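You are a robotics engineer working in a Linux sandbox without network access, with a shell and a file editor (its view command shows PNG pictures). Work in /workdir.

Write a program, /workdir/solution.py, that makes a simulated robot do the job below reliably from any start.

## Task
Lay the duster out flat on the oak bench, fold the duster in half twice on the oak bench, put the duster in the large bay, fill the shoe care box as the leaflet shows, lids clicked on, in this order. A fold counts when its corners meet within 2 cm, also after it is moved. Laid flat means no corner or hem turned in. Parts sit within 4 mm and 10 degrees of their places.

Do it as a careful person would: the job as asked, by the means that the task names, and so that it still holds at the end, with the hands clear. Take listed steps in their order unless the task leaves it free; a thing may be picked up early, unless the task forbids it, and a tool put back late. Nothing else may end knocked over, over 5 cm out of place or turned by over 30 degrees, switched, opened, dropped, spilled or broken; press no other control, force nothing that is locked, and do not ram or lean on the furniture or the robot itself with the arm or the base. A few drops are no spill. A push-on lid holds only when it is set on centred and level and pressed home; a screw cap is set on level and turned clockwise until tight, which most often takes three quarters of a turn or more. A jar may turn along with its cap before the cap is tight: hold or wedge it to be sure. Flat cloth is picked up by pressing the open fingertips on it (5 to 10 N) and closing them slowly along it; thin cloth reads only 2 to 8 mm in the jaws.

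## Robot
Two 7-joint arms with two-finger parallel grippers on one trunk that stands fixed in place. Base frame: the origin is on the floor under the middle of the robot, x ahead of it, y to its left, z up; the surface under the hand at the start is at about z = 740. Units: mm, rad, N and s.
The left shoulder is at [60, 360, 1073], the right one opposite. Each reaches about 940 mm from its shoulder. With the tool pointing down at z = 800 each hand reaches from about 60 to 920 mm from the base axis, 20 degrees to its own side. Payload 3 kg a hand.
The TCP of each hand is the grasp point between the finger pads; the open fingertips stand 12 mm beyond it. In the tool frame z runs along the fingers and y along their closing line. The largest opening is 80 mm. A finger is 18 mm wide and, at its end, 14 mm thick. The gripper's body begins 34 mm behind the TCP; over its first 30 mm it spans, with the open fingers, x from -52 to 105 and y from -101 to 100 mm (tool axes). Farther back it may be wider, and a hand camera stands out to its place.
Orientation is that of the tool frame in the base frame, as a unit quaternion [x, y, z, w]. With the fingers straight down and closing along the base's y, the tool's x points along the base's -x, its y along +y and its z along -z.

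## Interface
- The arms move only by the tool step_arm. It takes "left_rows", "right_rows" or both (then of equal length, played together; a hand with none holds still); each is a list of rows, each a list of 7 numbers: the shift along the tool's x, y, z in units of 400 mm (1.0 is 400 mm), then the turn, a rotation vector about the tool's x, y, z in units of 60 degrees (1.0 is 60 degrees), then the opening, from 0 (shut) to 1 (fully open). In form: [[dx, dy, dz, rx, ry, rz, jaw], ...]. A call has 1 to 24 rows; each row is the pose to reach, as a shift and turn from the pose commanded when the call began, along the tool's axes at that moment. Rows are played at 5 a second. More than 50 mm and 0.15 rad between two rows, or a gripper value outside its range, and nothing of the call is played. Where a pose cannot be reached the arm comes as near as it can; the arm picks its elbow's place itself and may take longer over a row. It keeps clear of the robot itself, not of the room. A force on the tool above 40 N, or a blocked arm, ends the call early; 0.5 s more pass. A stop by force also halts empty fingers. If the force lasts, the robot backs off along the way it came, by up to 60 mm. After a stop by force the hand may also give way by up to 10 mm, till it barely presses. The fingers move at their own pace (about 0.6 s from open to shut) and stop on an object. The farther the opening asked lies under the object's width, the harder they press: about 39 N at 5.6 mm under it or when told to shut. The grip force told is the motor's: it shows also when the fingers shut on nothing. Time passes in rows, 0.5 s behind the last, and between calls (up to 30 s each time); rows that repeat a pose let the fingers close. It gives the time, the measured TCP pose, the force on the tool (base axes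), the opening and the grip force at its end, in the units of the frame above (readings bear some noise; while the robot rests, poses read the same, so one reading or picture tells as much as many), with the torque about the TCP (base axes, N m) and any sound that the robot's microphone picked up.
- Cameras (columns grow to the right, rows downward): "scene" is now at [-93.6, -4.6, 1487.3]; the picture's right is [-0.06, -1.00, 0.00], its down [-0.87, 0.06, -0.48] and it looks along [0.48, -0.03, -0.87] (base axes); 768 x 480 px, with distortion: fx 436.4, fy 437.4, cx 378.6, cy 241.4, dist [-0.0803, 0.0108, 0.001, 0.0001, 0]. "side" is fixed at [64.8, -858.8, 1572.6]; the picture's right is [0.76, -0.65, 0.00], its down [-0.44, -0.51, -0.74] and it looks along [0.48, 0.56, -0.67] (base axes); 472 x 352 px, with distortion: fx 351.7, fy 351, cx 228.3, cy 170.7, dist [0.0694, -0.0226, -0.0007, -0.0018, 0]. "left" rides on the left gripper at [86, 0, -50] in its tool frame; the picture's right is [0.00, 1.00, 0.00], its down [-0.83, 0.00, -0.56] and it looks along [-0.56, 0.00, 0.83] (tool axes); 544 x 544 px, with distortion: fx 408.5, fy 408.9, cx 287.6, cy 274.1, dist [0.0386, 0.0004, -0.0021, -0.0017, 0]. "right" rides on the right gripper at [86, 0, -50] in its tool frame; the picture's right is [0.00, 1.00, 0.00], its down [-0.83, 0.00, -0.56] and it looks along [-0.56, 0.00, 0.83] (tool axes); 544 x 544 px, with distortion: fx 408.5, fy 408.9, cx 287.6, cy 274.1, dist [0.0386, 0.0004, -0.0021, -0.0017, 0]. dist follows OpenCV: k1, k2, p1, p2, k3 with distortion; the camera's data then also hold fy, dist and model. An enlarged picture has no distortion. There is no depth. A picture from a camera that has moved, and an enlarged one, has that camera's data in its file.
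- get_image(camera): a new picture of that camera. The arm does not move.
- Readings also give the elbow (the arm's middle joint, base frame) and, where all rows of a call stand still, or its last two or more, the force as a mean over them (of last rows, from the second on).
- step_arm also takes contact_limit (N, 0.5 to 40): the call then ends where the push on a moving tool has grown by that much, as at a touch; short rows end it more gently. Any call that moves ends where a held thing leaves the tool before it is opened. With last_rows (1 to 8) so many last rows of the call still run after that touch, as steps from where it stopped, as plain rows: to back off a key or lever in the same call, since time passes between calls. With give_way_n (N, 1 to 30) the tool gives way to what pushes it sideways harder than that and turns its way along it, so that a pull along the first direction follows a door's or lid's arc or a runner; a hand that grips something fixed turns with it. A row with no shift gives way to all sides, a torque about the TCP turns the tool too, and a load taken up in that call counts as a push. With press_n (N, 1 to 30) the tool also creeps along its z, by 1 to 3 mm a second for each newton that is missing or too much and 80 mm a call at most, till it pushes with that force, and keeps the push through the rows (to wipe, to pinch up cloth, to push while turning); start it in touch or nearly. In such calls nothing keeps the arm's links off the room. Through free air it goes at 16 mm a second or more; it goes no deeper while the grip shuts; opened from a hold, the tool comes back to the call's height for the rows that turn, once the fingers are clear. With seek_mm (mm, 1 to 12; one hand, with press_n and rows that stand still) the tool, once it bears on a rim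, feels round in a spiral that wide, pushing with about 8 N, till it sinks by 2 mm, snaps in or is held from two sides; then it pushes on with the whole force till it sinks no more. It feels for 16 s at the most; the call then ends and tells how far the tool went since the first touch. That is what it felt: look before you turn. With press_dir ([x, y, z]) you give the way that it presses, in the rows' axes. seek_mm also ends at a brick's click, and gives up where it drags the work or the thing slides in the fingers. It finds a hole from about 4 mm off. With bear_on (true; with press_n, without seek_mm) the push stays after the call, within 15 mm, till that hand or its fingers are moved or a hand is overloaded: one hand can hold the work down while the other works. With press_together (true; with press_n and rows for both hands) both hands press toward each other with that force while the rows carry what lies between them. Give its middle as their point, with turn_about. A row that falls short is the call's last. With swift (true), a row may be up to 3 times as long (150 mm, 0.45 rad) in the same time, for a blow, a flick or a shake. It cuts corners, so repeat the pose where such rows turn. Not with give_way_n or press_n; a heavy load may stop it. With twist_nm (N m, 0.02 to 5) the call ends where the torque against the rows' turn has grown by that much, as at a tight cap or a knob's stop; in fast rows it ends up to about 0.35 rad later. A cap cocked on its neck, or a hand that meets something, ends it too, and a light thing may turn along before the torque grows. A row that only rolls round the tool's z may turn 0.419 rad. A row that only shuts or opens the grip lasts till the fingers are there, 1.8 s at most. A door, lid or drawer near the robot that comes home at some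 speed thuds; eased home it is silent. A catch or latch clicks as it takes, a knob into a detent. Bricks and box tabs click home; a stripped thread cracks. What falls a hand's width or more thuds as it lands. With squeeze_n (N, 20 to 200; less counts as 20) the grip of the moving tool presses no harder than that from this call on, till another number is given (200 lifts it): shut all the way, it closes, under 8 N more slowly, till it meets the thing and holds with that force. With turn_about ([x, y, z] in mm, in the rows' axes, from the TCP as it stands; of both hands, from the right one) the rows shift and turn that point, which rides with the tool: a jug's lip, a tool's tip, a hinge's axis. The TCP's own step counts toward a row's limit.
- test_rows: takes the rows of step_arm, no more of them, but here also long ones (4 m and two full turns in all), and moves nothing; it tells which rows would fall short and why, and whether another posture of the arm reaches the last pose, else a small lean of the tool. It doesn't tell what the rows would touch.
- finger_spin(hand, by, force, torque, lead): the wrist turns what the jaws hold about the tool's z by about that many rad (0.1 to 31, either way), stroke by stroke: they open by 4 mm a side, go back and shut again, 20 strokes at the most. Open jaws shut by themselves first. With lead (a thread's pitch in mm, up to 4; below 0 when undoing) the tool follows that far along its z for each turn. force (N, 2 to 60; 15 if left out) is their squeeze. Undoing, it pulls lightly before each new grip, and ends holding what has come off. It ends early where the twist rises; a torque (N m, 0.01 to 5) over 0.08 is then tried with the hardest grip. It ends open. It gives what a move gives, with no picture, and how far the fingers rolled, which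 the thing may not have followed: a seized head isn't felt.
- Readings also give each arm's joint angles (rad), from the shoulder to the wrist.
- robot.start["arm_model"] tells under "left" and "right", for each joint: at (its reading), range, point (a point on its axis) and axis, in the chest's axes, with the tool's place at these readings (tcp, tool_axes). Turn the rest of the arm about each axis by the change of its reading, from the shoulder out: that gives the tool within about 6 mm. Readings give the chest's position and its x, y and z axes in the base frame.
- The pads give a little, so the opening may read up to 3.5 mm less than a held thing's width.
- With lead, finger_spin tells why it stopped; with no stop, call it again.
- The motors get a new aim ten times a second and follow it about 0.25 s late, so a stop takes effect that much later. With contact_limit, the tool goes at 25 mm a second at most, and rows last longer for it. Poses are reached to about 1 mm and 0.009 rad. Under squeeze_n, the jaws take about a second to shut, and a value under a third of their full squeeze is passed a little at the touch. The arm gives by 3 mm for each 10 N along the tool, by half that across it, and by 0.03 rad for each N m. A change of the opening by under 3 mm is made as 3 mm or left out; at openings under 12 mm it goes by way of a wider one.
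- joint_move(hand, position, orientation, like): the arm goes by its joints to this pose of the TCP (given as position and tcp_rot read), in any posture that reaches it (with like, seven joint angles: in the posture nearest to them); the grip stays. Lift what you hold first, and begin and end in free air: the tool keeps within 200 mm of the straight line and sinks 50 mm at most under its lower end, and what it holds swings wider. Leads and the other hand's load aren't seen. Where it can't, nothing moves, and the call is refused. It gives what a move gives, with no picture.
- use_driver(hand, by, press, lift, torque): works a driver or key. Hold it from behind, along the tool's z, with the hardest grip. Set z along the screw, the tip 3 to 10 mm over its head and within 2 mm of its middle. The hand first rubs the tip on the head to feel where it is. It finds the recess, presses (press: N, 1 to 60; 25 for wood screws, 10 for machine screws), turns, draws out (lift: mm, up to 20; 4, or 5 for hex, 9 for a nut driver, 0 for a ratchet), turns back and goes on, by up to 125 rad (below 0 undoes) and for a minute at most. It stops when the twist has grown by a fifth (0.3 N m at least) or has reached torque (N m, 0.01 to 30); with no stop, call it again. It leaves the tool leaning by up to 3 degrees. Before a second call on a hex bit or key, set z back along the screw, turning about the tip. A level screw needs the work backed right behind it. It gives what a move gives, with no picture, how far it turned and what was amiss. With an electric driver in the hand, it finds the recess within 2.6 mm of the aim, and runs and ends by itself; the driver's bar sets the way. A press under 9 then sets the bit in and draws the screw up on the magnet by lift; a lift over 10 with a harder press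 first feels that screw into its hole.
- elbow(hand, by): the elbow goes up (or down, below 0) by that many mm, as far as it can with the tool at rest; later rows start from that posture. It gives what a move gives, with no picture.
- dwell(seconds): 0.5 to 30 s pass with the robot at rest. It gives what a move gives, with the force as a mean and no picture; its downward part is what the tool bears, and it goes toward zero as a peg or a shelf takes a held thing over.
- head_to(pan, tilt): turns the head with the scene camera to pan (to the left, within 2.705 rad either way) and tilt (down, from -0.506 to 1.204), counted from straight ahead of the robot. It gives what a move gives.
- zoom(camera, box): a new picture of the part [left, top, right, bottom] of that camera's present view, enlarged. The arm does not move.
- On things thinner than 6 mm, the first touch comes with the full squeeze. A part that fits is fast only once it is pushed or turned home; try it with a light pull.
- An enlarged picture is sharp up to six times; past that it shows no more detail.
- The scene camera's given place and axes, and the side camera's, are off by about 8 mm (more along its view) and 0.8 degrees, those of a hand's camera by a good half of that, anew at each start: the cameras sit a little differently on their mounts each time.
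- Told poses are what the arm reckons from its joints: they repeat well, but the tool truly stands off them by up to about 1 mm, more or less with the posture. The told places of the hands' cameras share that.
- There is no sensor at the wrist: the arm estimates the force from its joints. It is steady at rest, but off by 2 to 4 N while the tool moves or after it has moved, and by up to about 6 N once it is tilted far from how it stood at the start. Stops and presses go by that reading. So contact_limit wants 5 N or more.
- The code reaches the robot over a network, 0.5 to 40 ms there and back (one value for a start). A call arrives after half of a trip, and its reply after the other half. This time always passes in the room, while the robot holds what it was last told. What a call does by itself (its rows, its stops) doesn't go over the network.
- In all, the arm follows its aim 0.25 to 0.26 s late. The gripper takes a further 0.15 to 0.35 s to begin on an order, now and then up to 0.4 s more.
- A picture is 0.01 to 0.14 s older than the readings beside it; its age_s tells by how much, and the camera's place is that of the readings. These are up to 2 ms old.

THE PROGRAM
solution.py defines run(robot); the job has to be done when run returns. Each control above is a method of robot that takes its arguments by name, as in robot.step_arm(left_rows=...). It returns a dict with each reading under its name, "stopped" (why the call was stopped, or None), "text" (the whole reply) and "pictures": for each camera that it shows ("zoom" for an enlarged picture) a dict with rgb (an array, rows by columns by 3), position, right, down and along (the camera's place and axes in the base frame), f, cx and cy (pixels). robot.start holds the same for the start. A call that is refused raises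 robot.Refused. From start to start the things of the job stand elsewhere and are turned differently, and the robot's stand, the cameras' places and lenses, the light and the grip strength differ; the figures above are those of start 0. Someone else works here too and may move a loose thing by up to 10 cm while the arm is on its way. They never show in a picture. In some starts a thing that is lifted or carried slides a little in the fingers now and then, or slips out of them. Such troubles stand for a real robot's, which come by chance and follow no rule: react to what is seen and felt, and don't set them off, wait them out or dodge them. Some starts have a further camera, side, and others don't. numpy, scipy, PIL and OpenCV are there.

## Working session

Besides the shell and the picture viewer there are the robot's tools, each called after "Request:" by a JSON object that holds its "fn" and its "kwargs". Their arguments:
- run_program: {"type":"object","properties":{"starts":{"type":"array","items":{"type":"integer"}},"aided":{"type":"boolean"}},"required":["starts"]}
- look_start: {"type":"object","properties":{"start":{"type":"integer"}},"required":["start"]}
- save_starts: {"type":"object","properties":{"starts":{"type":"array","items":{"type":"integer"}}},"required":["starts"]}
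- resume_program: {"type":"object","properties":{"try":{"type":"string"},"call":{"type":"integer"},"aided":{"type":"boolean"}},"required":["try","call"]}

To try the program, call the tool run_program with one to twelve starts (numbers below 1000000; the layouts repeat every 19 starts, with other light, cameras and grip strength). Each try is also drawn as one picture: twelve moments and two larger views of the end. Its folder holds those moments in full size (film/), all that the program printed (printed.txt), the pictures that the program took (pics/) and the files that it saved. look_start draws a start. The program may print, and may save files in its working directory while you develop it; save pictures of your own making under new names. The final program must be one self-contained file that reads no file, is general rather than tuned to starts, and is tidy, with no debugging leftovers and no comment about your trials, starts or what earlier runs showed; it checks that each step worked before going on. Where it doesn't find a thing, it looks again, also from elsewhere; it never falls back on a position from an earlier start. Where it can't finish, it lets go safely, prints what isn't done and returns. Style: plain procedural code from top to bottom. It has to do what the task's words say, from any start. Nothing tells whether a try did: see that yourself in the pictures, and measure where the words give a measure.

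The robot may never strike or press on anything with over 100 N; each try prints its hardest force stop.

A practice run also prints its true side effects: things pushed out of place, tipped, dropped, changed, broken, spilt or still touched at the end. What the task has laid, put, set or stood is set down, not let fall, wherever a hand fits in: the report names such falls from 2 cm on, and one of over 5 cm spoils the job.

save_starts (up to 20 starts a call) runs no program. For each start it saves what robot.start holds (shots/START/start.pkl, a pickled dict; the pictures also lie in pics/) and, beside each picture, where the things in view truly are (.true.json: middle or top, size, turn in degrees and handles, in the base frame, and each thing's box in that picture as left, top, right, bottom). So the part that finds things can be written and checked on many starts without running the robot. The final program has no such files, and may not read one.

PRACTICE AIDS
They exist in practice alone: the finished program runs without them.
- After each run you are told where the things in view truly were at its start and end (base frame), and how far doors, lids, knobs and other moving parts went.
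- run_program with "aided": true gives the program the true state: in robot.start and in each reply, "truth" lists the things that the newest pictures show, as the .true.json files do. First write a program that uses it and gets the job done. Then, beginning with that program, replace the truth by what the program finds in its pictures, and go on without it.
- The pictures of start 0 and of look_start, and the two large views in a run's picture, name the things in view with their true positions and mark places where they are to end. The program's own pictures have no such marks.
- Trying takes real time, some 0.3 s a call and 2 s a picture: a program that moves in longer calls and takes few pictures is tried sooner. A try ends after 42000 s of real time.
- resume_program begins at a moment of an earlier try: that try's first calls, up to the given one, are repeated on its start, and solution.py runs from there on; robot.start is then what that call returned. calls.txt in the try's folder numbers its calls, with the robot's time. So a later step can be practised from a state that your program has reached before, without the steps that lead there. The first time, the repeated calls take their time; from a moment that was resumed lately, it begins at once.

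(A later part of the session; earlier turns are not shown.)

View /workdir/tmp/scenes0.png

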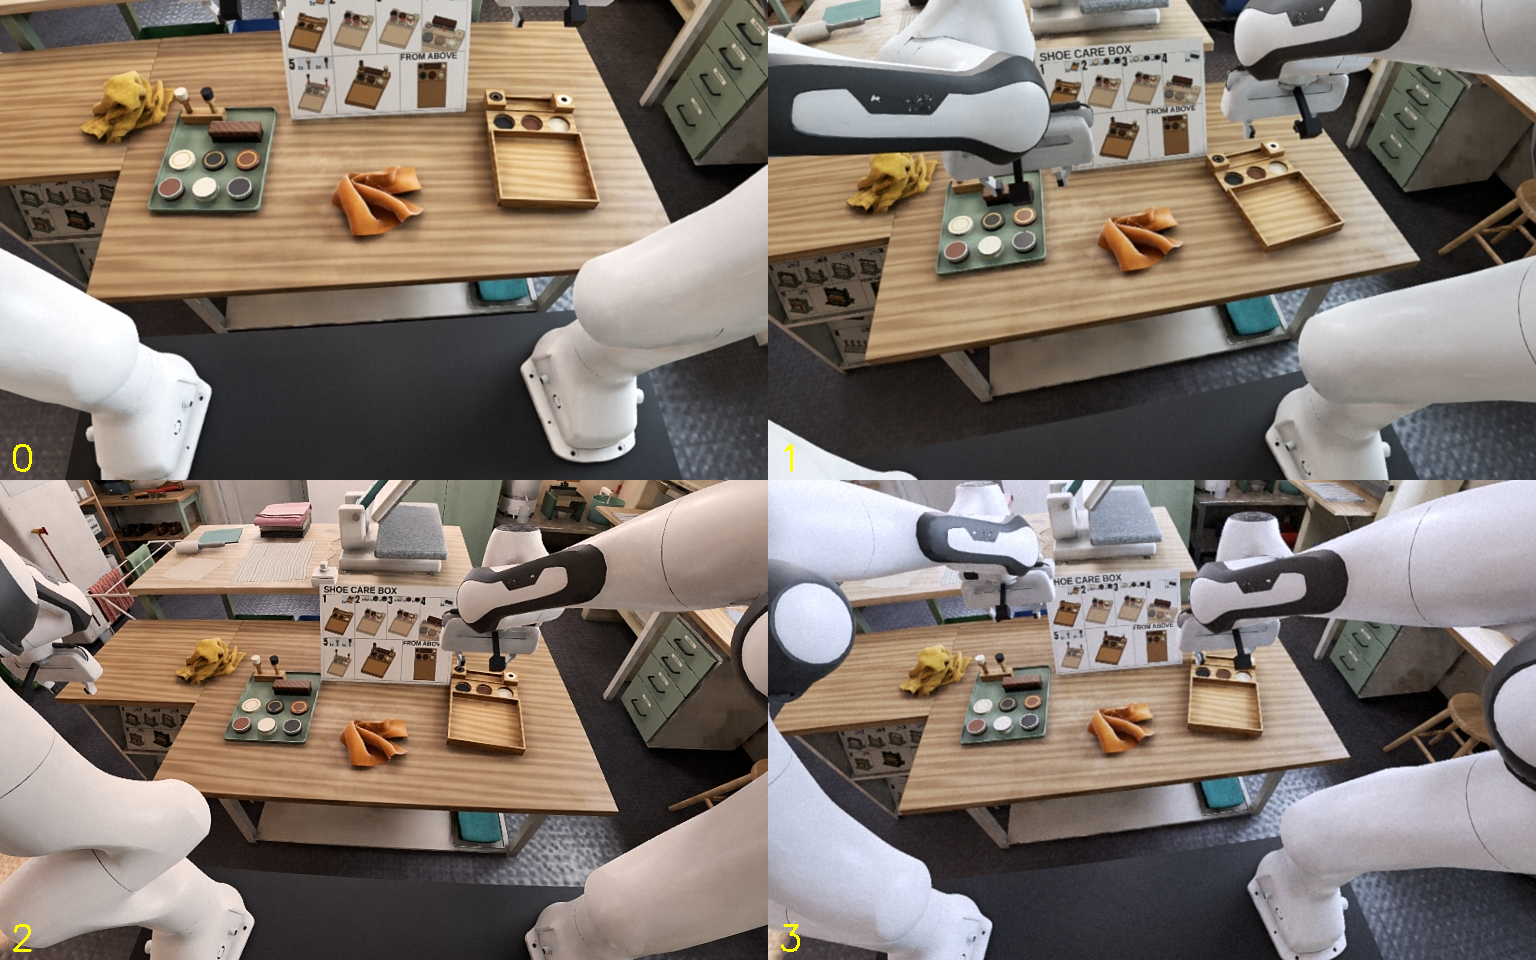

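View /workdir/tmp/scenes1.png

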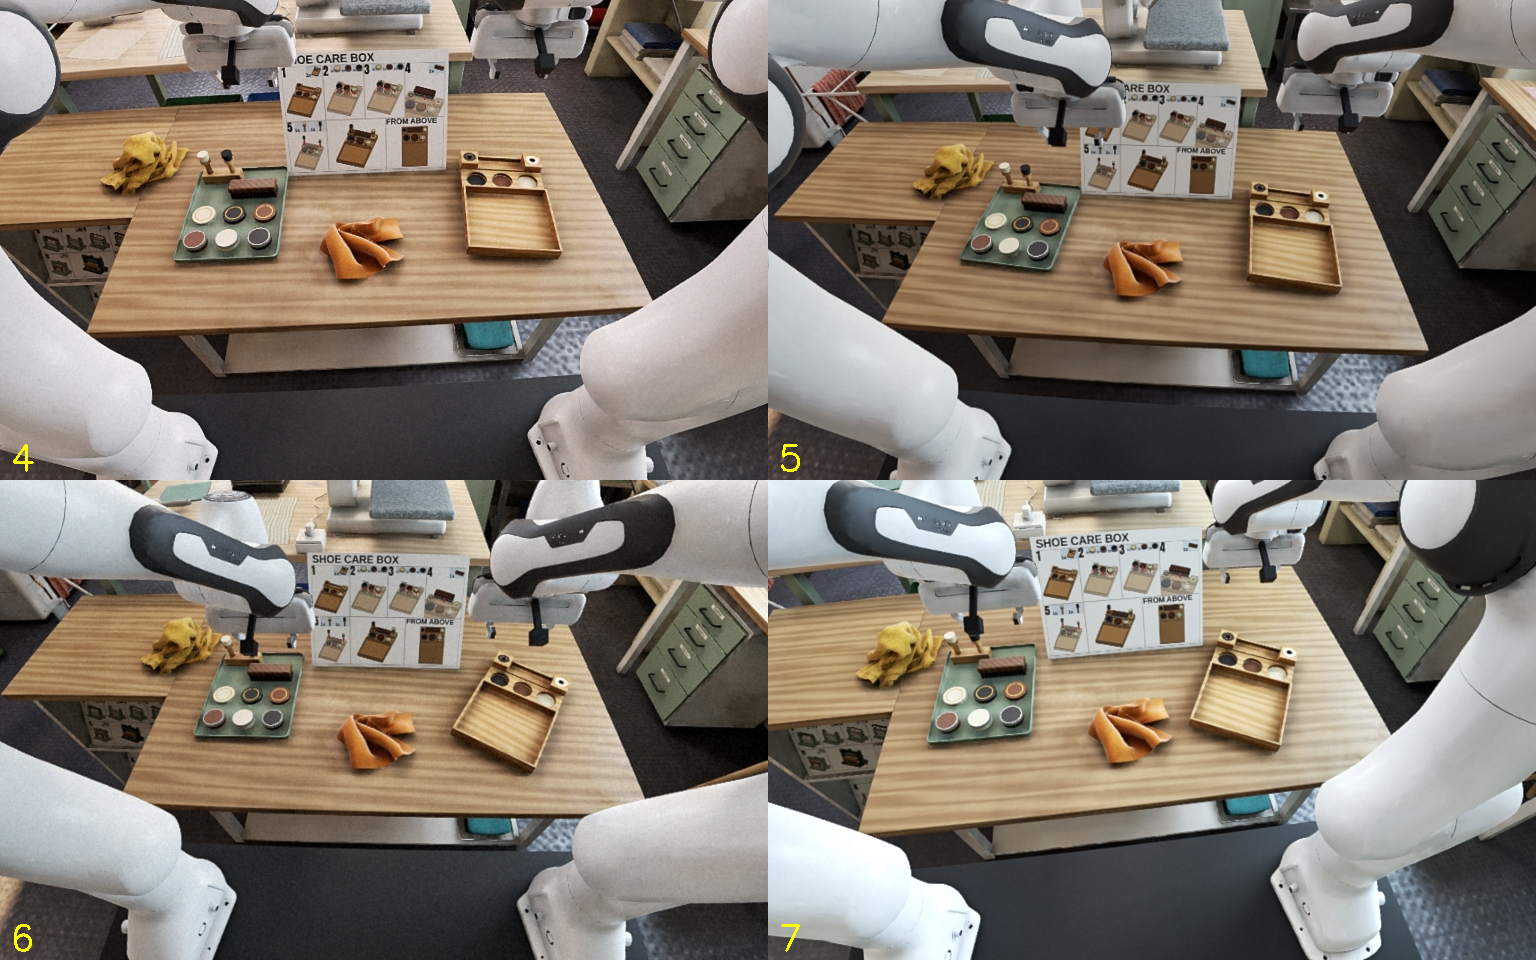

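View /workdir/tmp/scenes2.png

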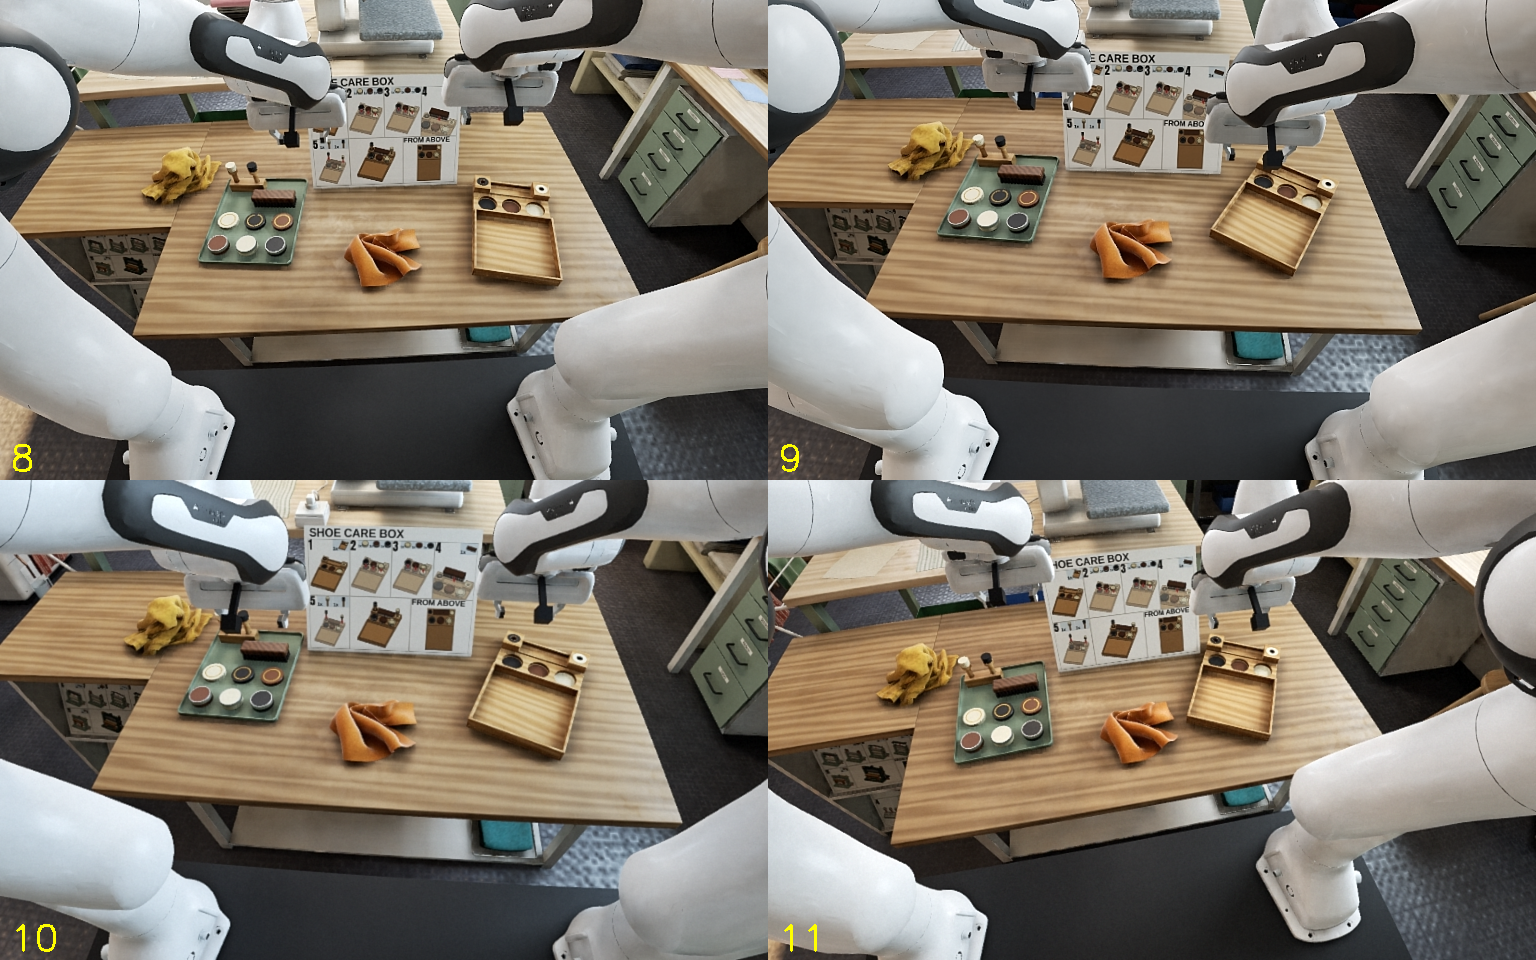

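View /workdir/tmp/scenes3.png

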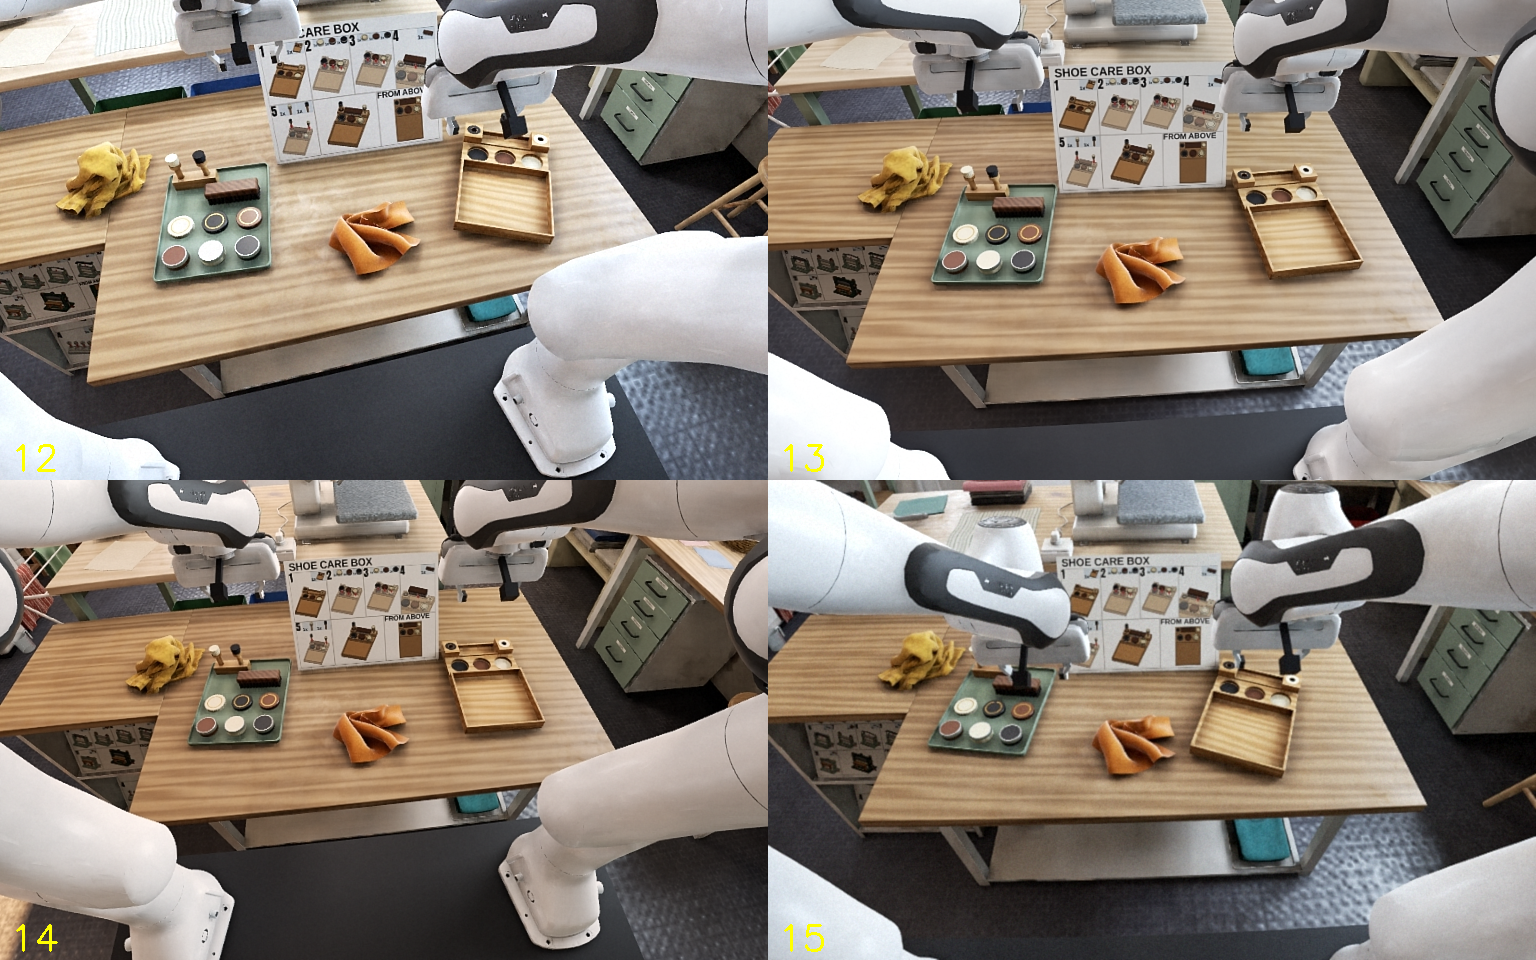

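View /workdir/tmp/scenes4.png

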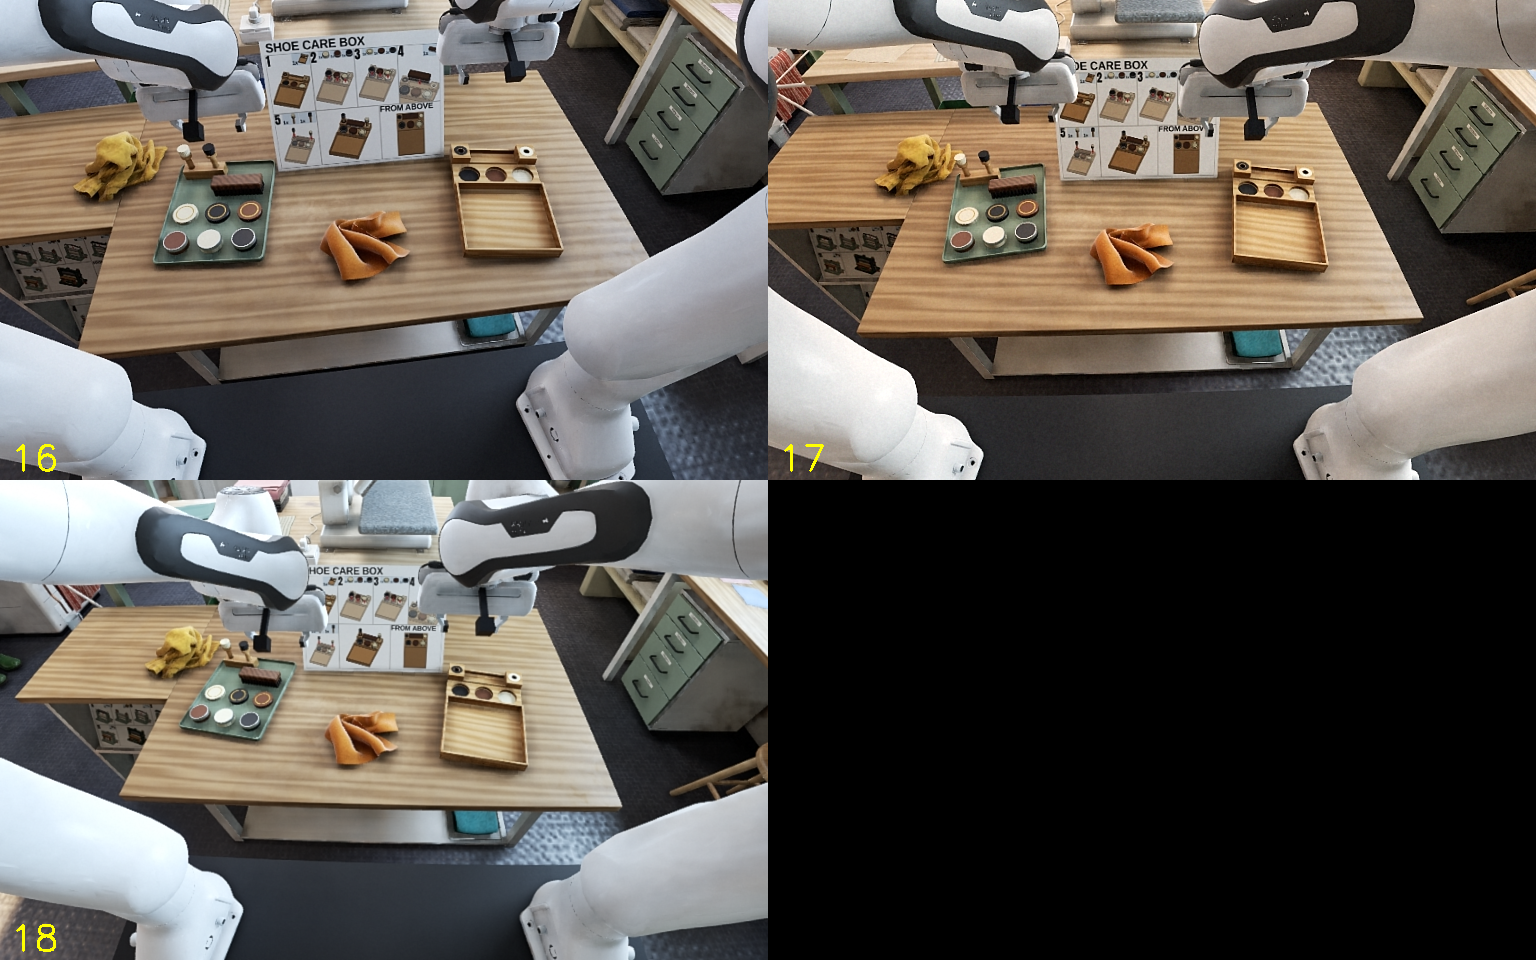

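```bash
cd /workdir; mkdir -p dev; cat > dev/base.py <<'E'
import numpy as np, cv2, json, pickle, time
from scipy.spatial.transform import Rotation as Rot

DOWN = Rot.from_quat([0, 1, 0, 0])
class G: pass
g = G()

def setup(robot):
    g.robot = robot
    g.last = robot.start
    g.pos = {h: np.array(robot.start[h + '_position'], float) for h in ('left', 'right')}
    g.rot = {h: Rot.from_quat(robot.start[h + '_tcp_rot']) for h in ('left', 'right')}
    g.jaw = {h: (1.0 if robot.start[h + '_opening'] > 78 else (0.0 if robot.start[h+'_gripper_force']>10 else robot.start[h + '_opening']/80)) for h in ('left', 'right')}
    g.n = 0

def ori(yaw=0., pitch=0., roll=0.):
    """yaw about base z; pitch>0 tips fingers toward own forward; roll>0 tips fingers toward own left"""
    return Rot.from_euler('z', yaw, degrees=True) * Rot.from_euler('y', -pitch, degrees=True) * Rot.from_euler('x', roll, degrees=True) * DOWN

def sync(r):
    g.last = r
    for h in ('left', 'right'):
        g.pos[h] = np.array(r[h + '_position'], float)
        g.rot[h] = Rot.from_quat(r[h + '_tcp_rot'])

def row(h, p, R, jaw):
    d = g.rot[h].inv().apply(np.asarray(p) - g.pos[h]) / 400
    w = (g.rot[h].inv() * R).as_rotvec() / np.radians(60)
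    return [float(v) for v in (*d, *w, jaw)]

def play(paths, **kw):
    n = max(len(p) for p in paths.values())
    for h in paths:
        paths[h] = paths[h] + [paths[h][-1]] * (n - len(paths[h]))
    for i in range(0, n, 24):
        args = {h + '_rows': [row(h, *w) for w in p[i:i + 24]] for h, p in paths.items()}
        r = g.robot.step_arm(**args, **kw)
        g.last = r
        for h, p in paths.items():
            w = p[i:i + 24][-1]
            g.pos[h], g.rot[h], g.jaw[h] = np.array(w[0], float), w[1], w[2]
        if r['stopped']:
            print('stopped:', r['stopped'])
            for h in paths:
                g.pos[h] = np.array(r[h + '_position'], float)
                g.rot[h] = Rot.from_quat(r[h + '_tcp_rot'])
            break
    return r

def line(p0, R0, p1, R1, jaw, step=45., turn=0.14, n=None):
    p0, p1 = np.asarray(p0, float), np.asarray(p1, float)
    w = (R0.inv() * R1).as_rotvec()
    n = n or int(max(1, np.ceil(np.linalg.norm(p1 - p0) / step), np.ceil(np.linalg.norm(w) / turn)))
    return [(p0 + (p1 - p0) * k / n, R0 * Rot.from_rotvec(w * k / n), jaw) for k in range(1, n + 1)]

def move(h, p=None, R=None, jaw=None, step=45., **kw):
    p = g.pos[h] if p is None else p
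    R = g.rot[h] if R is None else R
    jaw = g.jaw[h] if jaw is None else jaw
    return play({h: line(g.pos[h], g.rot[h], p, R, jaw, step)}, **kw)

def move2(pl, Rl, pr, Rr, jl=None, jr=None, step=45., **kw):
    t = {'left': (pl, Rl, jl), 'right': (pr, Rr, jr)}
    t = {h: (g.pos[h] if v[0] is None else v[0], g.rot[h] if v[1] is None else v[1], g.jaw[h] if v[2] is None else v[2]) for h, v in t.items()}
    n = max(len(line(g.pos[h], g.rot[h], *v, step)) for h, v in t.items())
    return play({h: line(g.pos[h], g.rot[h], *v, n=n) for h, v in t.items()}, **kw)

def keep(name, pic, truth=None):
    d = dict(pic); d['truth'] = truth
    pickle.dump(d, open(f'my_{name}.pkl', 'wb'))
    cv2.imwrite(f'my_{name}.png', pic['rgb'][:, :, ::-1])

def snap(cam, name):
    r = g.robot.get_image(camera=cam)
    keep(name, r['pictures'][cam], r.get('truth'))
    return r

def zoom(cam, box, name):
    r = g.robot.zoom(camera=cam, box=[float(b) for b in box])
    keep(name, r['pictures']['zoom'], r.get('truth'))
    return r
E
cat > dev/e1.py <<'E'
def run(robot):
    setup(robot)
    print(robot.start.get('truth'))
    print([m for m in dir(robot) if not m.startswith('_')])
    t=time.time()
    r = robot.head_to(pan=-0.06, tilt=0.8)
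    print(r['text'], list(r['pictures']), list(r))
    r = move2([450, 330, 1050], ori(), [420, -400, 1050], ori())
    print(r['text'], list(r['pictures']), list(r))
    snap('scene', 'scene')
    snap('left', 'tray0'); snap('right', 'box0')
    r = move2([680, 320, 1000], ori(0,-34), [640, -410, 1000], ori(0,-34))
    print(r['text'])
    snap('left', 'tray1'); snap('right', 'box1')
    r = move2([450, 330, 1050], ori(), [480, -62, 960], ori(0,25))
    print(r['text'])
    snap('right', 'leaf')
    zoom('right', [0,0,272,272], 'leafa'); zoom('right', [272,0,544,272], 'leafb')
    r = move('right', [500, -40, 950], ori(0,-34))
    snap('right', 'duster')
    print(r['text'])
E
cat dev/base.py dev/e1.py > solution.py
```

```text
(no output)
```

Request:
{"fn": "run_program", "kwargs": {"starts": [0], "aided": true}}

```text
start 0: the program ran to its end; ended at 10 s after 14 calls; force stops 0; side effects: none; picture: runs/002_start0/film.png
truly, at the start (base frame, mm): duster middle [439.0, -38.0, 758.0], its own corners [[504.0, -127.0, 757.0], [449.0, -74.0, 741.0], [364.0, -21.0, 741.0], [402.0, -136.0, 746.0]], 27% lying open; oak bench top [645.0, -62.0, 740.0], turned -90.0 degrees; large bay top [488.0, -406.0, 748.0], turned -96.0 degrees; shoe care box middle [550.0, -412.0, 758.0], turned -96.0 degrees; polish tin middle [471.0, 247.0, 755.0], turned -94.0 degrees; polish tin middle [482.0, 397.0, 755.0], turned -94.0 degrees; polish tin middle [476.0, 322.0, 755.0], turned -94.0 degrees; polish dauber middle [692.0, 326.0, 790.0], turned -94.0 degrees; polish dauber middle [697.0, 386.0, 790.0], turned -94.0 degrees; shining brush middle [631.0, 270.0, 763.0], turned -94.0 degrees; polish lid middle [561.0, 316.0, 750.0], turned -94.0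 degrees; polish lid middle [555.0, 241.0, 750.0], turned -94.0 degrees; polish lid middle [567.0, 390.0, 750.0], turned -94.0 degrees; polish tray middle [576.0, 315.0, 756.0], turned -94.0 degrees; shoe care leaflet middle [775.0, -62.0, 873.0], turned -90.0 degrees
truly, at the end (base frame, mm): duster middle [439.0, -38.0, 758.0], its own corners [[504.0, -127.0, 757.0], [449.0, -74.0, 741.0], [364.0, -21.0, 741.0], [402.0, -136.0, 746.0]], 27% lying open; oak bench top [645.0, -62.0, 740.0], turned -90.0 degrees; large bay top [488.0, -406.0, 748.0], turned -96.0 degrees; shoe care box middle [550.0, -412.0, 758.0], turned -96.0 degrees; polish tin middle [471.0, 247.0, 755.0], turned -94.0 degrees; polish tin middle [482.0, 397.0, 755.0], turned -94.0 degrees; polish tin middle [476.0, 322.0, 755.0], turned -94.0 degrees; polish dauber middle [692.0, 326.0, 790.0], turned -94.0 degrees; polish dauber middle [697.0, 386.0, 790.0], turned -94.0 degrees; shining brush middle [631.0, 270.0, 763.0], turned -94.0 degrees; polish lid middle [561.0, 316.0, 750.0], turned -94.0 degrees; polish lid middle [555.0, 241.0, 750.0], turned -94.0 degrees; polish lid middle [567.0, 390.0, 750.0], turned -94.0 degrees; shoe care leaflet middle [775.0, -62.0, 873.0], turned -90.0 degrees; polish tray middle [576.0, 315.0, 756.0], turned -94.0 degrees
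 [0.4, -1.0, 1.1]
left_moment: [0.09, -0.01, -0.14]
left_opening: 79.9
left_gripper_force: 0.0
left_joint angles: [0.115, 0.737, -0.094, 1.126, 0.079, 1.873, 0.023]
left_elbow: [332.0, 337.1, 1252.0]
right_position: [640.1, -410.2, 1000.2]
right_tcp_rot: [0.0, 0.957, 0.001, -0.291]
right_contact_force: [2.5, -0.9, -0.6]
right_moment: [-0.02, 0.2, 0.02]
right_opening: 79.9
right_gripper_force: 0.1
right_joint angles: [-0.021, 0.567, -0.068, 1.407, -0.012, 1.758, -0.086]
right_elbow: [299.2, -369.9, 1295.0]
left joints allow a turn about the tool's z of: [4.014, -2.269]
right joints allow a turn about the tool's z of: [2.269, -4.189]
chest position: [-0.8, 0.1, 1073.1]
chest axes: [[1.0, 0.0001, 0.0007], [-0.0001, 1.0, 0.0], [-0.0007, 0.0, 1.0]]
head pan, tilt: [-0.061, 0.799]
time: 7.8
left_position: [450.5, 329.9, 1049.8]
left_tcp_rot: [0.0, 1.0, -0.002, 0.002]
left_contact_force: [2.2, -1.1, -2.1]
left_moment: [0.04, 0.11, 0.06]
left_opening: 79.9
left_gripper_force: 0.0
left_joint angles: [0.157, -0.457, -0.079, 2.594, -0.037, 1.0, 0.108]
left_elbow: [-4.0, 377.0, 1392.8]
right_position: [479.8, -62.0, 960.2]
right_tcp_rot: [0.0, 0.976, -0.001, 0.218]
right_contact_force: [0.6, -2.3, 0.4]
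right_moment: [0.15, -0.06, 0.11]
right_opening: 79.9
right_gripper_force: 0.1
right_joint angles: [0.312, -0.023, 0.298, 2.512, -0.717, 0.372, 1.25]
right_elbow: [120.9, -314.9, 1390.8]
left joints allow a turn about the tool's z of: [4.538, -2.793]
right joints allow a turn about the tool's z of: [0.698, -4.887]
chest position: [-0.4, 0.2, 1073.1]
chest axes: [[1.0, 0.0002, 0.0002], [-0.0002, 1.0, 0.0], [-0.0002, 0.0, 1.0]]
head pan, tilt: [-0.061, 0.799]
time: 10.0
left_position: [451.1, 329.8, 1049.8]
left_tcp_rot: [0.0, 1.0, -0.002, 0.001]
left_contact_force: [0.9, -0.6, -2.2]
left_moment: [-0.03, 0.27, -0.01]
left_opening: 79.9
left_gripper_force: 0.0
left_joint angles: [0.157, -0.454, -0.079, 2.59, -0.037, 1.004, 0.106]
left_elbow: [-3.0, 376.0, 1393.2]
right_position: [500.3, -40.6, 950.4]
right_tcp_rot: [-0.001, 0.957, 0.001, -0.291]
right_contact_force: [0.8, -1.0, -0.3]
right_moment: [-0.2, 0.0, 0.06]
right_opening: 79.9
right_gripper_force: 0.1
right_joint angles: [0.253, 0.445, 0.311, 1.777, 0.175, 1.449, 0.501]
right_elbow: [253.9, -284.1, 1324.2]
right joints allow a turn about the tool's z of: [1.571, -4.887]
chest position: [-0.3, -0.0, 1073.1]
chest axes: [[1.0, 0.0, 0.0002], [0.0, 1.0, 0.0001], [-0.0002, -0.0001, 1.0]]
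head pan, tilt: [-0.061, 0.799]
```

```bash
cd /workdir; ls -R runs/002_start0 | head -80; cat runs/002_start0/calls.txt; head -c 5000 runs/002_start0/printed.txt | tail -c 2800
```

```text
runs/002_start0:
calls.txt
film
film.png
my_box0.pkl
my_box0.png
my_box1.pkl
my_box1.png
my_duster.pkl
my_duster.png
my_leaf.pkl
my_leaf.png
my_leafa.pkl
my_leafa.png
my_leafb.pkl
my_leafb.png
my_scene.pkl
my_scene.png
my_tray0.pkl
my_tray0.png
my_tray1.pkl
my_tray1.png
pics
printed.txt
solution.py

runs/002_start0/film:
00_0s.png
01_0s.png
02_3s.png
03_3s.png
04_3s.png
05_3s.png
06_10s.png
07_10s.png
08_10s.png
09_10s.png
10_10s.png
11_10s.png

runs/002_start0/pics:
000_left.json
000_left.png
000_right.json
000_right.png
000_scene.json
000_scene.png
000_side.json
000_side.png
003_scene.json
003_scene.png
004_left.json
004_left.png
005_right.json
005_right.png
007_left.json
007_left.png
008_right.json
008_right.png
010_right.json
010_right.png
011_zoom.json
011_zoom.png
012_zoom.json
012_zoom.png
015_right.json
015_right.png
1 1.2 s head_to
2 3.5 s step_arm
3 3.5 s get_image
4 3.5 s get_image
5 3.6 s get_image
6 5.3 s step_arm
7 5.3 s get_image
8 5.4 s get_image
9 7.8 s step_arm
10 7.8 s get_image
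11 7.8 s zoom
12 7.9 s zoom
13 10.0 s step_arm
14 10.0 s get_image
'Refused', 'start']
time: 1.2
left_position: [574.7, 157.0, 1085.8]
left_tcp_rot: [0.0, 1.0, 0.0, 0.0]
left_contact_force: [-0.1, 0.0, 0.0]
left_moment: [0.0, 0.0, 0.0]
left_opening: 79.9
left_gripper_force: 0.1
left_joint angles: [0.298, 0.007, 0.077, 2.021, 0.0, 1.114, 0.377]
left_elbow: [138.9, 329.1, 1388.3]
right_position: [580.1, -343.9, 1052.4]
right_tcp_rot: [0.0, 1.0, 0.0, 0.0]
right_contact_force: [-0.2, -0.1, -0.1]
right_moment: [-0.05, -0.03, 0.02]
right_opening: 79.9
right_gripper_force: 0.0
right_joint angles: [0.038, -0.061, -0.007, 2.192, -0.002, 1.011, 0.031]
right_elbow: [122.8, -357.9, 1393.1]
chest position: [-0.2, -0.1, 1072.9]
chest axes: [[1.0, 0.0, 0.0], [0.0, 1.0, 0.0], [0.0, 0.0, 1.0]]
head pan, tilt: [-0.061, 0.799] [] ['stopped', 'text', 'time', 'left_position', 'left_tcp_rot', 'left_contact_force', 'left_moment', 'left_opening', 'left_gripper_force', 'left_joint angles', 'left_elbow', 'right_position', 'right_tcp_rot', 'right_contact_force', 'right_moment', 'right_opening', 'right_gripper_force', 'right_joint angles', 'right_elbow', 'chest position', 'chest axes', 'head pan, tilt', 'truth', 'pictures']
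time: 3.5
left_position: [451.2, 329.3, 1050.3]
left_tcp_rot: [0.0, 1.0, 0.0, 0.0]
left_contact_force: [0.5, -0.3, -0.8]
left_moment: [0.02, 0.09, -0.05]
left_opening: 79.9
left_gripper_force: 0.1
left_joint angles: [0.164, -0.454, -0.082, 2.588, -0.042, 1.005, 0.113]
left_elbow: [-3.0, 377.1, 1393.0]
right_position: [420.3, -400.2, 1050.0]
right_tcp_rot: [0.0, 1.0, 0.0, 0.0]
right_contact_force: [-0.3, -2.2, -0.6]
right_moment: [-0.15, -0.04, -0.01]
right_opening: 79.9
right_gripper_force: 0.1
right_joint angles: [-0.03, -0.557, -0.077, 2.669, -0.049, 1.03, -0.072]
right_elbow: [-37.2, -362.8, 1384.7]
left joints allow a turn about the tool's z of: [4.538, -2.793]
right joints allow a turn about the tool's z of: [3.142, -4.363]
chest position: [-0.3, -0.1, 1072.9]
chest axes: [[1.0, 0.0, 0.0001], [0.0, 1.0, 0.0], [-0.0001, 0.0, 1.0]]
head pan, tilt: [-0.061, 0.799] [] ['stopped', 'text', 'time', 'left_position', 'left_tcp_rot', 'left_contact_force', 'left_moment', 'left_opening', 'left_gripper_force', 'left_joint angles', 'left_elbow', 'right_position', 'right_tcp_rot', 'right_contact_force', 'right_moment', 'right_opening', 'right_gripper_force', 'right_joint angles', 'right_elbow', "left joints allow a turn about the tool's z of", "right joints allow a turn about the tool's z of", 'chest position', 'chest axes', 'head pan, tilt', 'truth', 'pictures']
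time: 5.3
left_position: [680.8, 319.4, 1001.1]
left_tcp_rot: [0.002, 0.957, 0.001, -0.29]
left_contact_force: [0.4, -1.0, 1.1]
left_moment: [0.09, -0.01, -0.14]
left_opening: 79.9
left_gripper_force: 0.0
left_joint angles: [0.115, 0.737, -0.094, 1.126, 0.079, 1.873, 0.023]
```

```bash
cd /workdir; cat > dev/mont.py <<'E'
import sys, cv2, numpy as np
def mont(out, files, cols=3, h=544):
    ims=[]
    for f in files:
        im=cv2.imread(f) if isinstance(f,str) else f
        s=h/im.shape[0]
        im=cv2.resize(im,None,fx=s,fy=s,interpolation=cv2.INTER_AREA if s<1 else cv2.INTER_CUBIC)[:h]
        if isinstance(f,str): cv2.putText(im,f.split('/')[-1][:-4].replace('my_',''),(4,16),0,0.55,(0,255,255),2)
        ims.append(im)
    rows=[np.hstack(ims[i:i+cols]) for i in range(0,len(ims),cols)]
    W=max(r.shape[1] for r in rows)
    cv2.imwrite(out,np.vstack([np.pad(r,((0,0),(0,W-r.shape[1]),(0,0))) for r in rows]))
if __name__=='__main__':
    mont(sys.argv[1],sys.argv[4:],int(sys.argv[2]),int(sys.argv[3]))
E
d=runs/002_start0; python3 dev/mont.py tmp/a.png 3 544 $d/my_{leaf,leafa,leafb,tray1,box1,duster}.png; python3 -c "
import pickle;d=pickle.load(open('$d/my_leafa.pkl','rb'));print({k:(v.shape if k=='rgb' else v) for k,v in d.items() if k!='truth'})"
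```

```text
{'position': array([380. , -60.8, 969.2]), 'right': array([-9.0e-04,  1.0e+00, -1.2e-03]), 'down': array([0.5093, 0.0015, 0.8606]), 'along': array([ 8.606e-01,  1.000e-04, -5.093e-01]), 'f': 833.8, 'cx': 574.5, 'cy': 547.3, 'age_s': 0.021, 'rgb': (544, 544, 3)}
```

View /workdir/tmp/a.png

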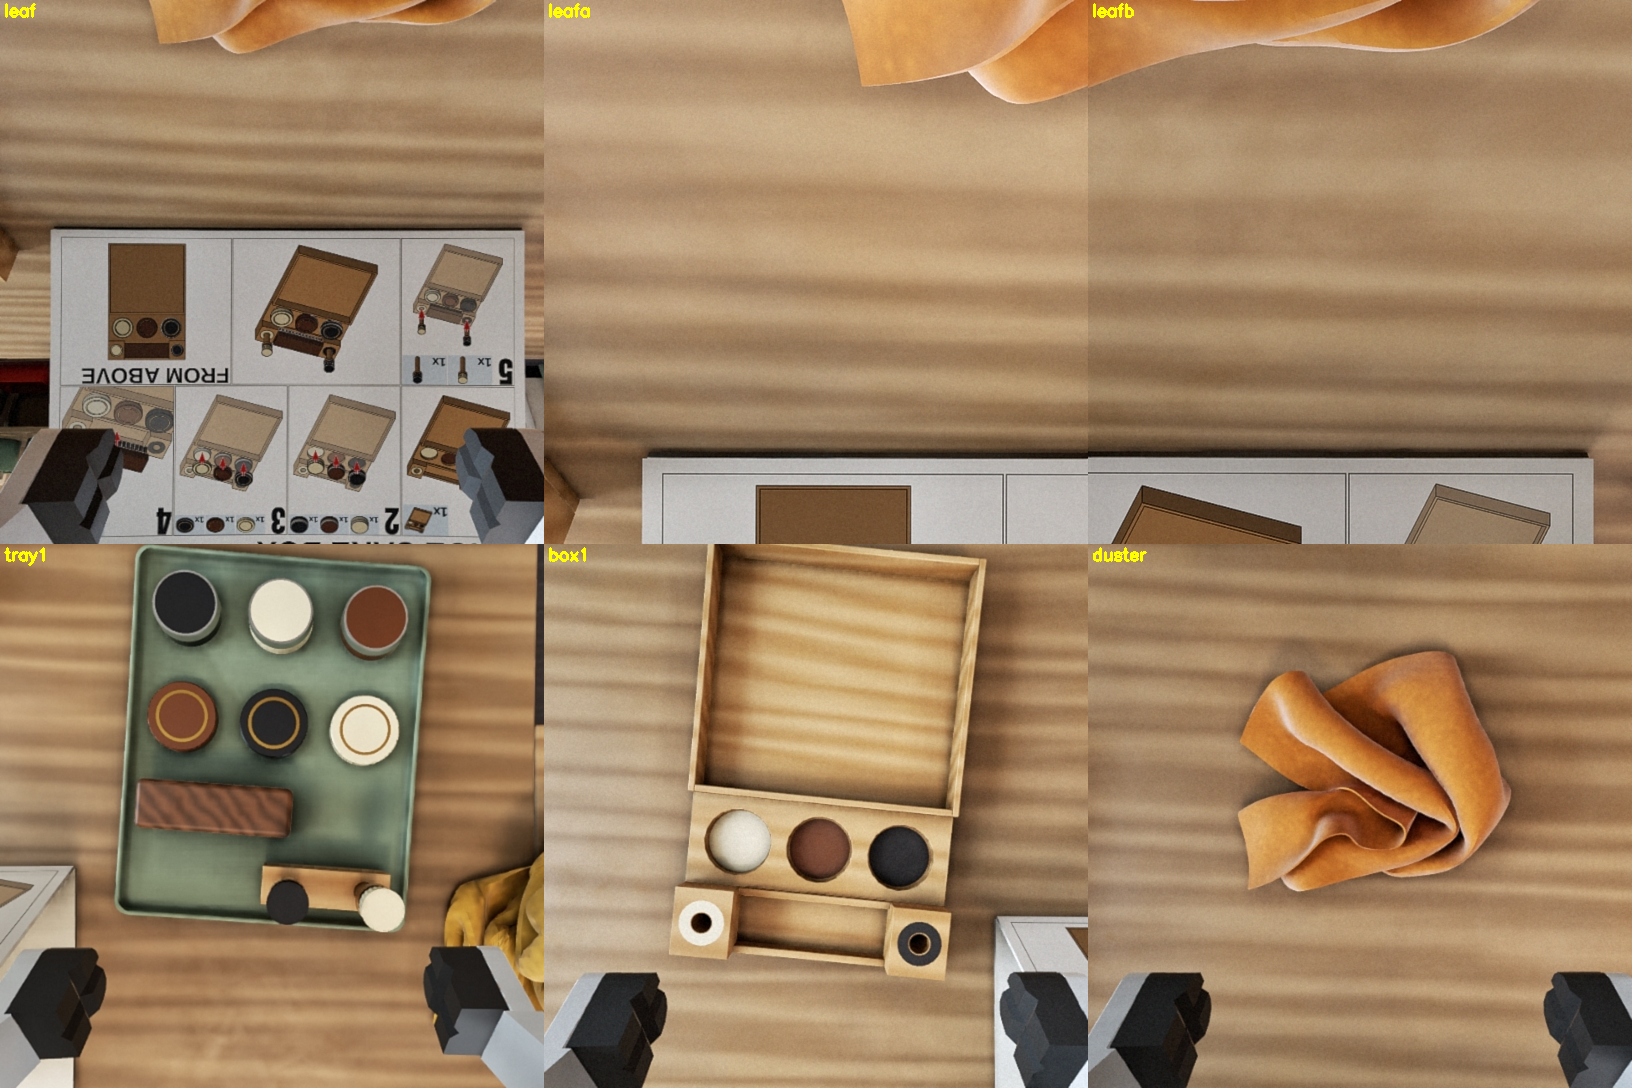

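```bash
cd /workdir; cat >> dev/base.py <<'E'

def project(pic, P):
    P = np.atleast_2d(np.asarray(P, float)) - pic['position']
    c = np.stack([P @ pic['right'], P @ pic['down'], P @ pic['along']], 1)
    x, y = c[:, 0] / c[:, 2], c[:, 1] / c[:, 2]
    if 'dist' in pic:
        k1, k2, p1, p2, k3 = pic['dist']
        r2 = x * x + y * y
        k = 1 + k1 * r2 + k2 * r2 ** 2 + k3 * r2 ** 3
        x, y = x * k + 2 * p1 * x * y + p2 * (r2 + 2 * x * x), y * k + p1 * (r2 + 2 * y * y) + 2 * p2 * x * y
    return np.stack([pic['f'] * x + pic['cx'], pic.get('fy', pic['f']) * y + pic['cy']], 1)

def zoom_at(cam, pic, P, half, name):
    u, v = project(pic, P)[0]
    H, W = pic['rgb'].shape[:2]
    hw, hh = half * W / H, half
    u = np.clip(u, hw, W - hw); v = np.clip(v, hh, H - hh)
    return zoom(cam, [u - hw, v - hh, u + hw, v + hh], name)

def thing(r, name):
    t = r['truth']
    t = t['things'] if isinstance(t, dict) else t
    return [x for x in t if x['name'] == name]

def brief(r, h):
    return f"t={r['time']} {h} pos={r[h+'_position']} F={r[h+'_contact_force']} open={r[h+'_opening']} grip={r[h+'_gripper_force']} stop={r['stopped']}"
E
cat > dev/e2.py <<'E'
def run(robot):
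    setup(robot)
    t0=time.time()
    r = robot.head_to(pan=-0.06, tilt=0.8)
    r = move2([330, 300, 860], ori(0,20), [400, -400, 930], ori(0,10))
    p=snap('scene', 'scene')['pictures']['scene']
    zoom_at('scene', p, [760,-62,880], 70, 'leaf')
    zoom_at('scene', p, [780,-130,930], 35, 'leaf2')
    p=snap('left', 'tray0')['pictures']['left']
    zoom_at('left', p, [476,322,755], 80, 'tin'); zoom_at('left', p, [561,316,750], 60, 'lid'); zoom_at('left', p, [631,270,760], 90, 'brush'); zoom_at('left', p, [695,356,790], 70, 'dauber')
    p=snap('right', 'box0')['pictures']['right']
    zoom_at('right', p, [660,-420,760], 140, 'box')
    r = move2([480, 300, 1000], ori(), [600, -430, 900], ori(0,0))
    p=snap('right', 'box1')['pictures']['right']
    r = move('right', [760, -430, 900], ori(0,-45))
    p=snap('right', 'box2')['pictures']['right']
    r = move('right', [500, -300, 1000], ori())
    print('real', time.time()-t0)
    # cloth
    c = np.array(thing(snap('scene','s0'),'duster')[0]['own_corners'])
    print(c)
    P = c[3] + [5, 18, 0]
    r = move('right', [P[0], P[1], 800], ori(), jaw=0.55)
    snap('right','c0')
    r = move('right', [P[0], P[1], 745], contact_limit=6); print(brief(r,'right')); print(r['text'])
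    snap('right','c1')
    r = play({'right': [(g.pos['right'], g.rot['right'], j) for j in np.linspace(0.55, 0, 10)] + [(g.pos['right'], g.rot['right'], 0)]*3}, press_n=7); print(r['text'])
    sync(r)
    snap('right','c2')
    print('real', time.time()-t0)
    r = move('right', [P[0], P[1], 850], step=20); print(brief(r,'right'))
    snap('right','c3'); r=snap('scene','s1'); print(thing(r,'duster'))
    r = move('right', [450, -60, 1220], step=30); print(brief(r,'right'))
    r = robot.dwell(seconds=2)
    r=snap('scene','s2'); print(thing(r,'duster')); snap('side','s3')
    print('real', time.time()-t0)
E
cat dev/base.py dev/e2.py > solution.py
```

```text
(no output)
```

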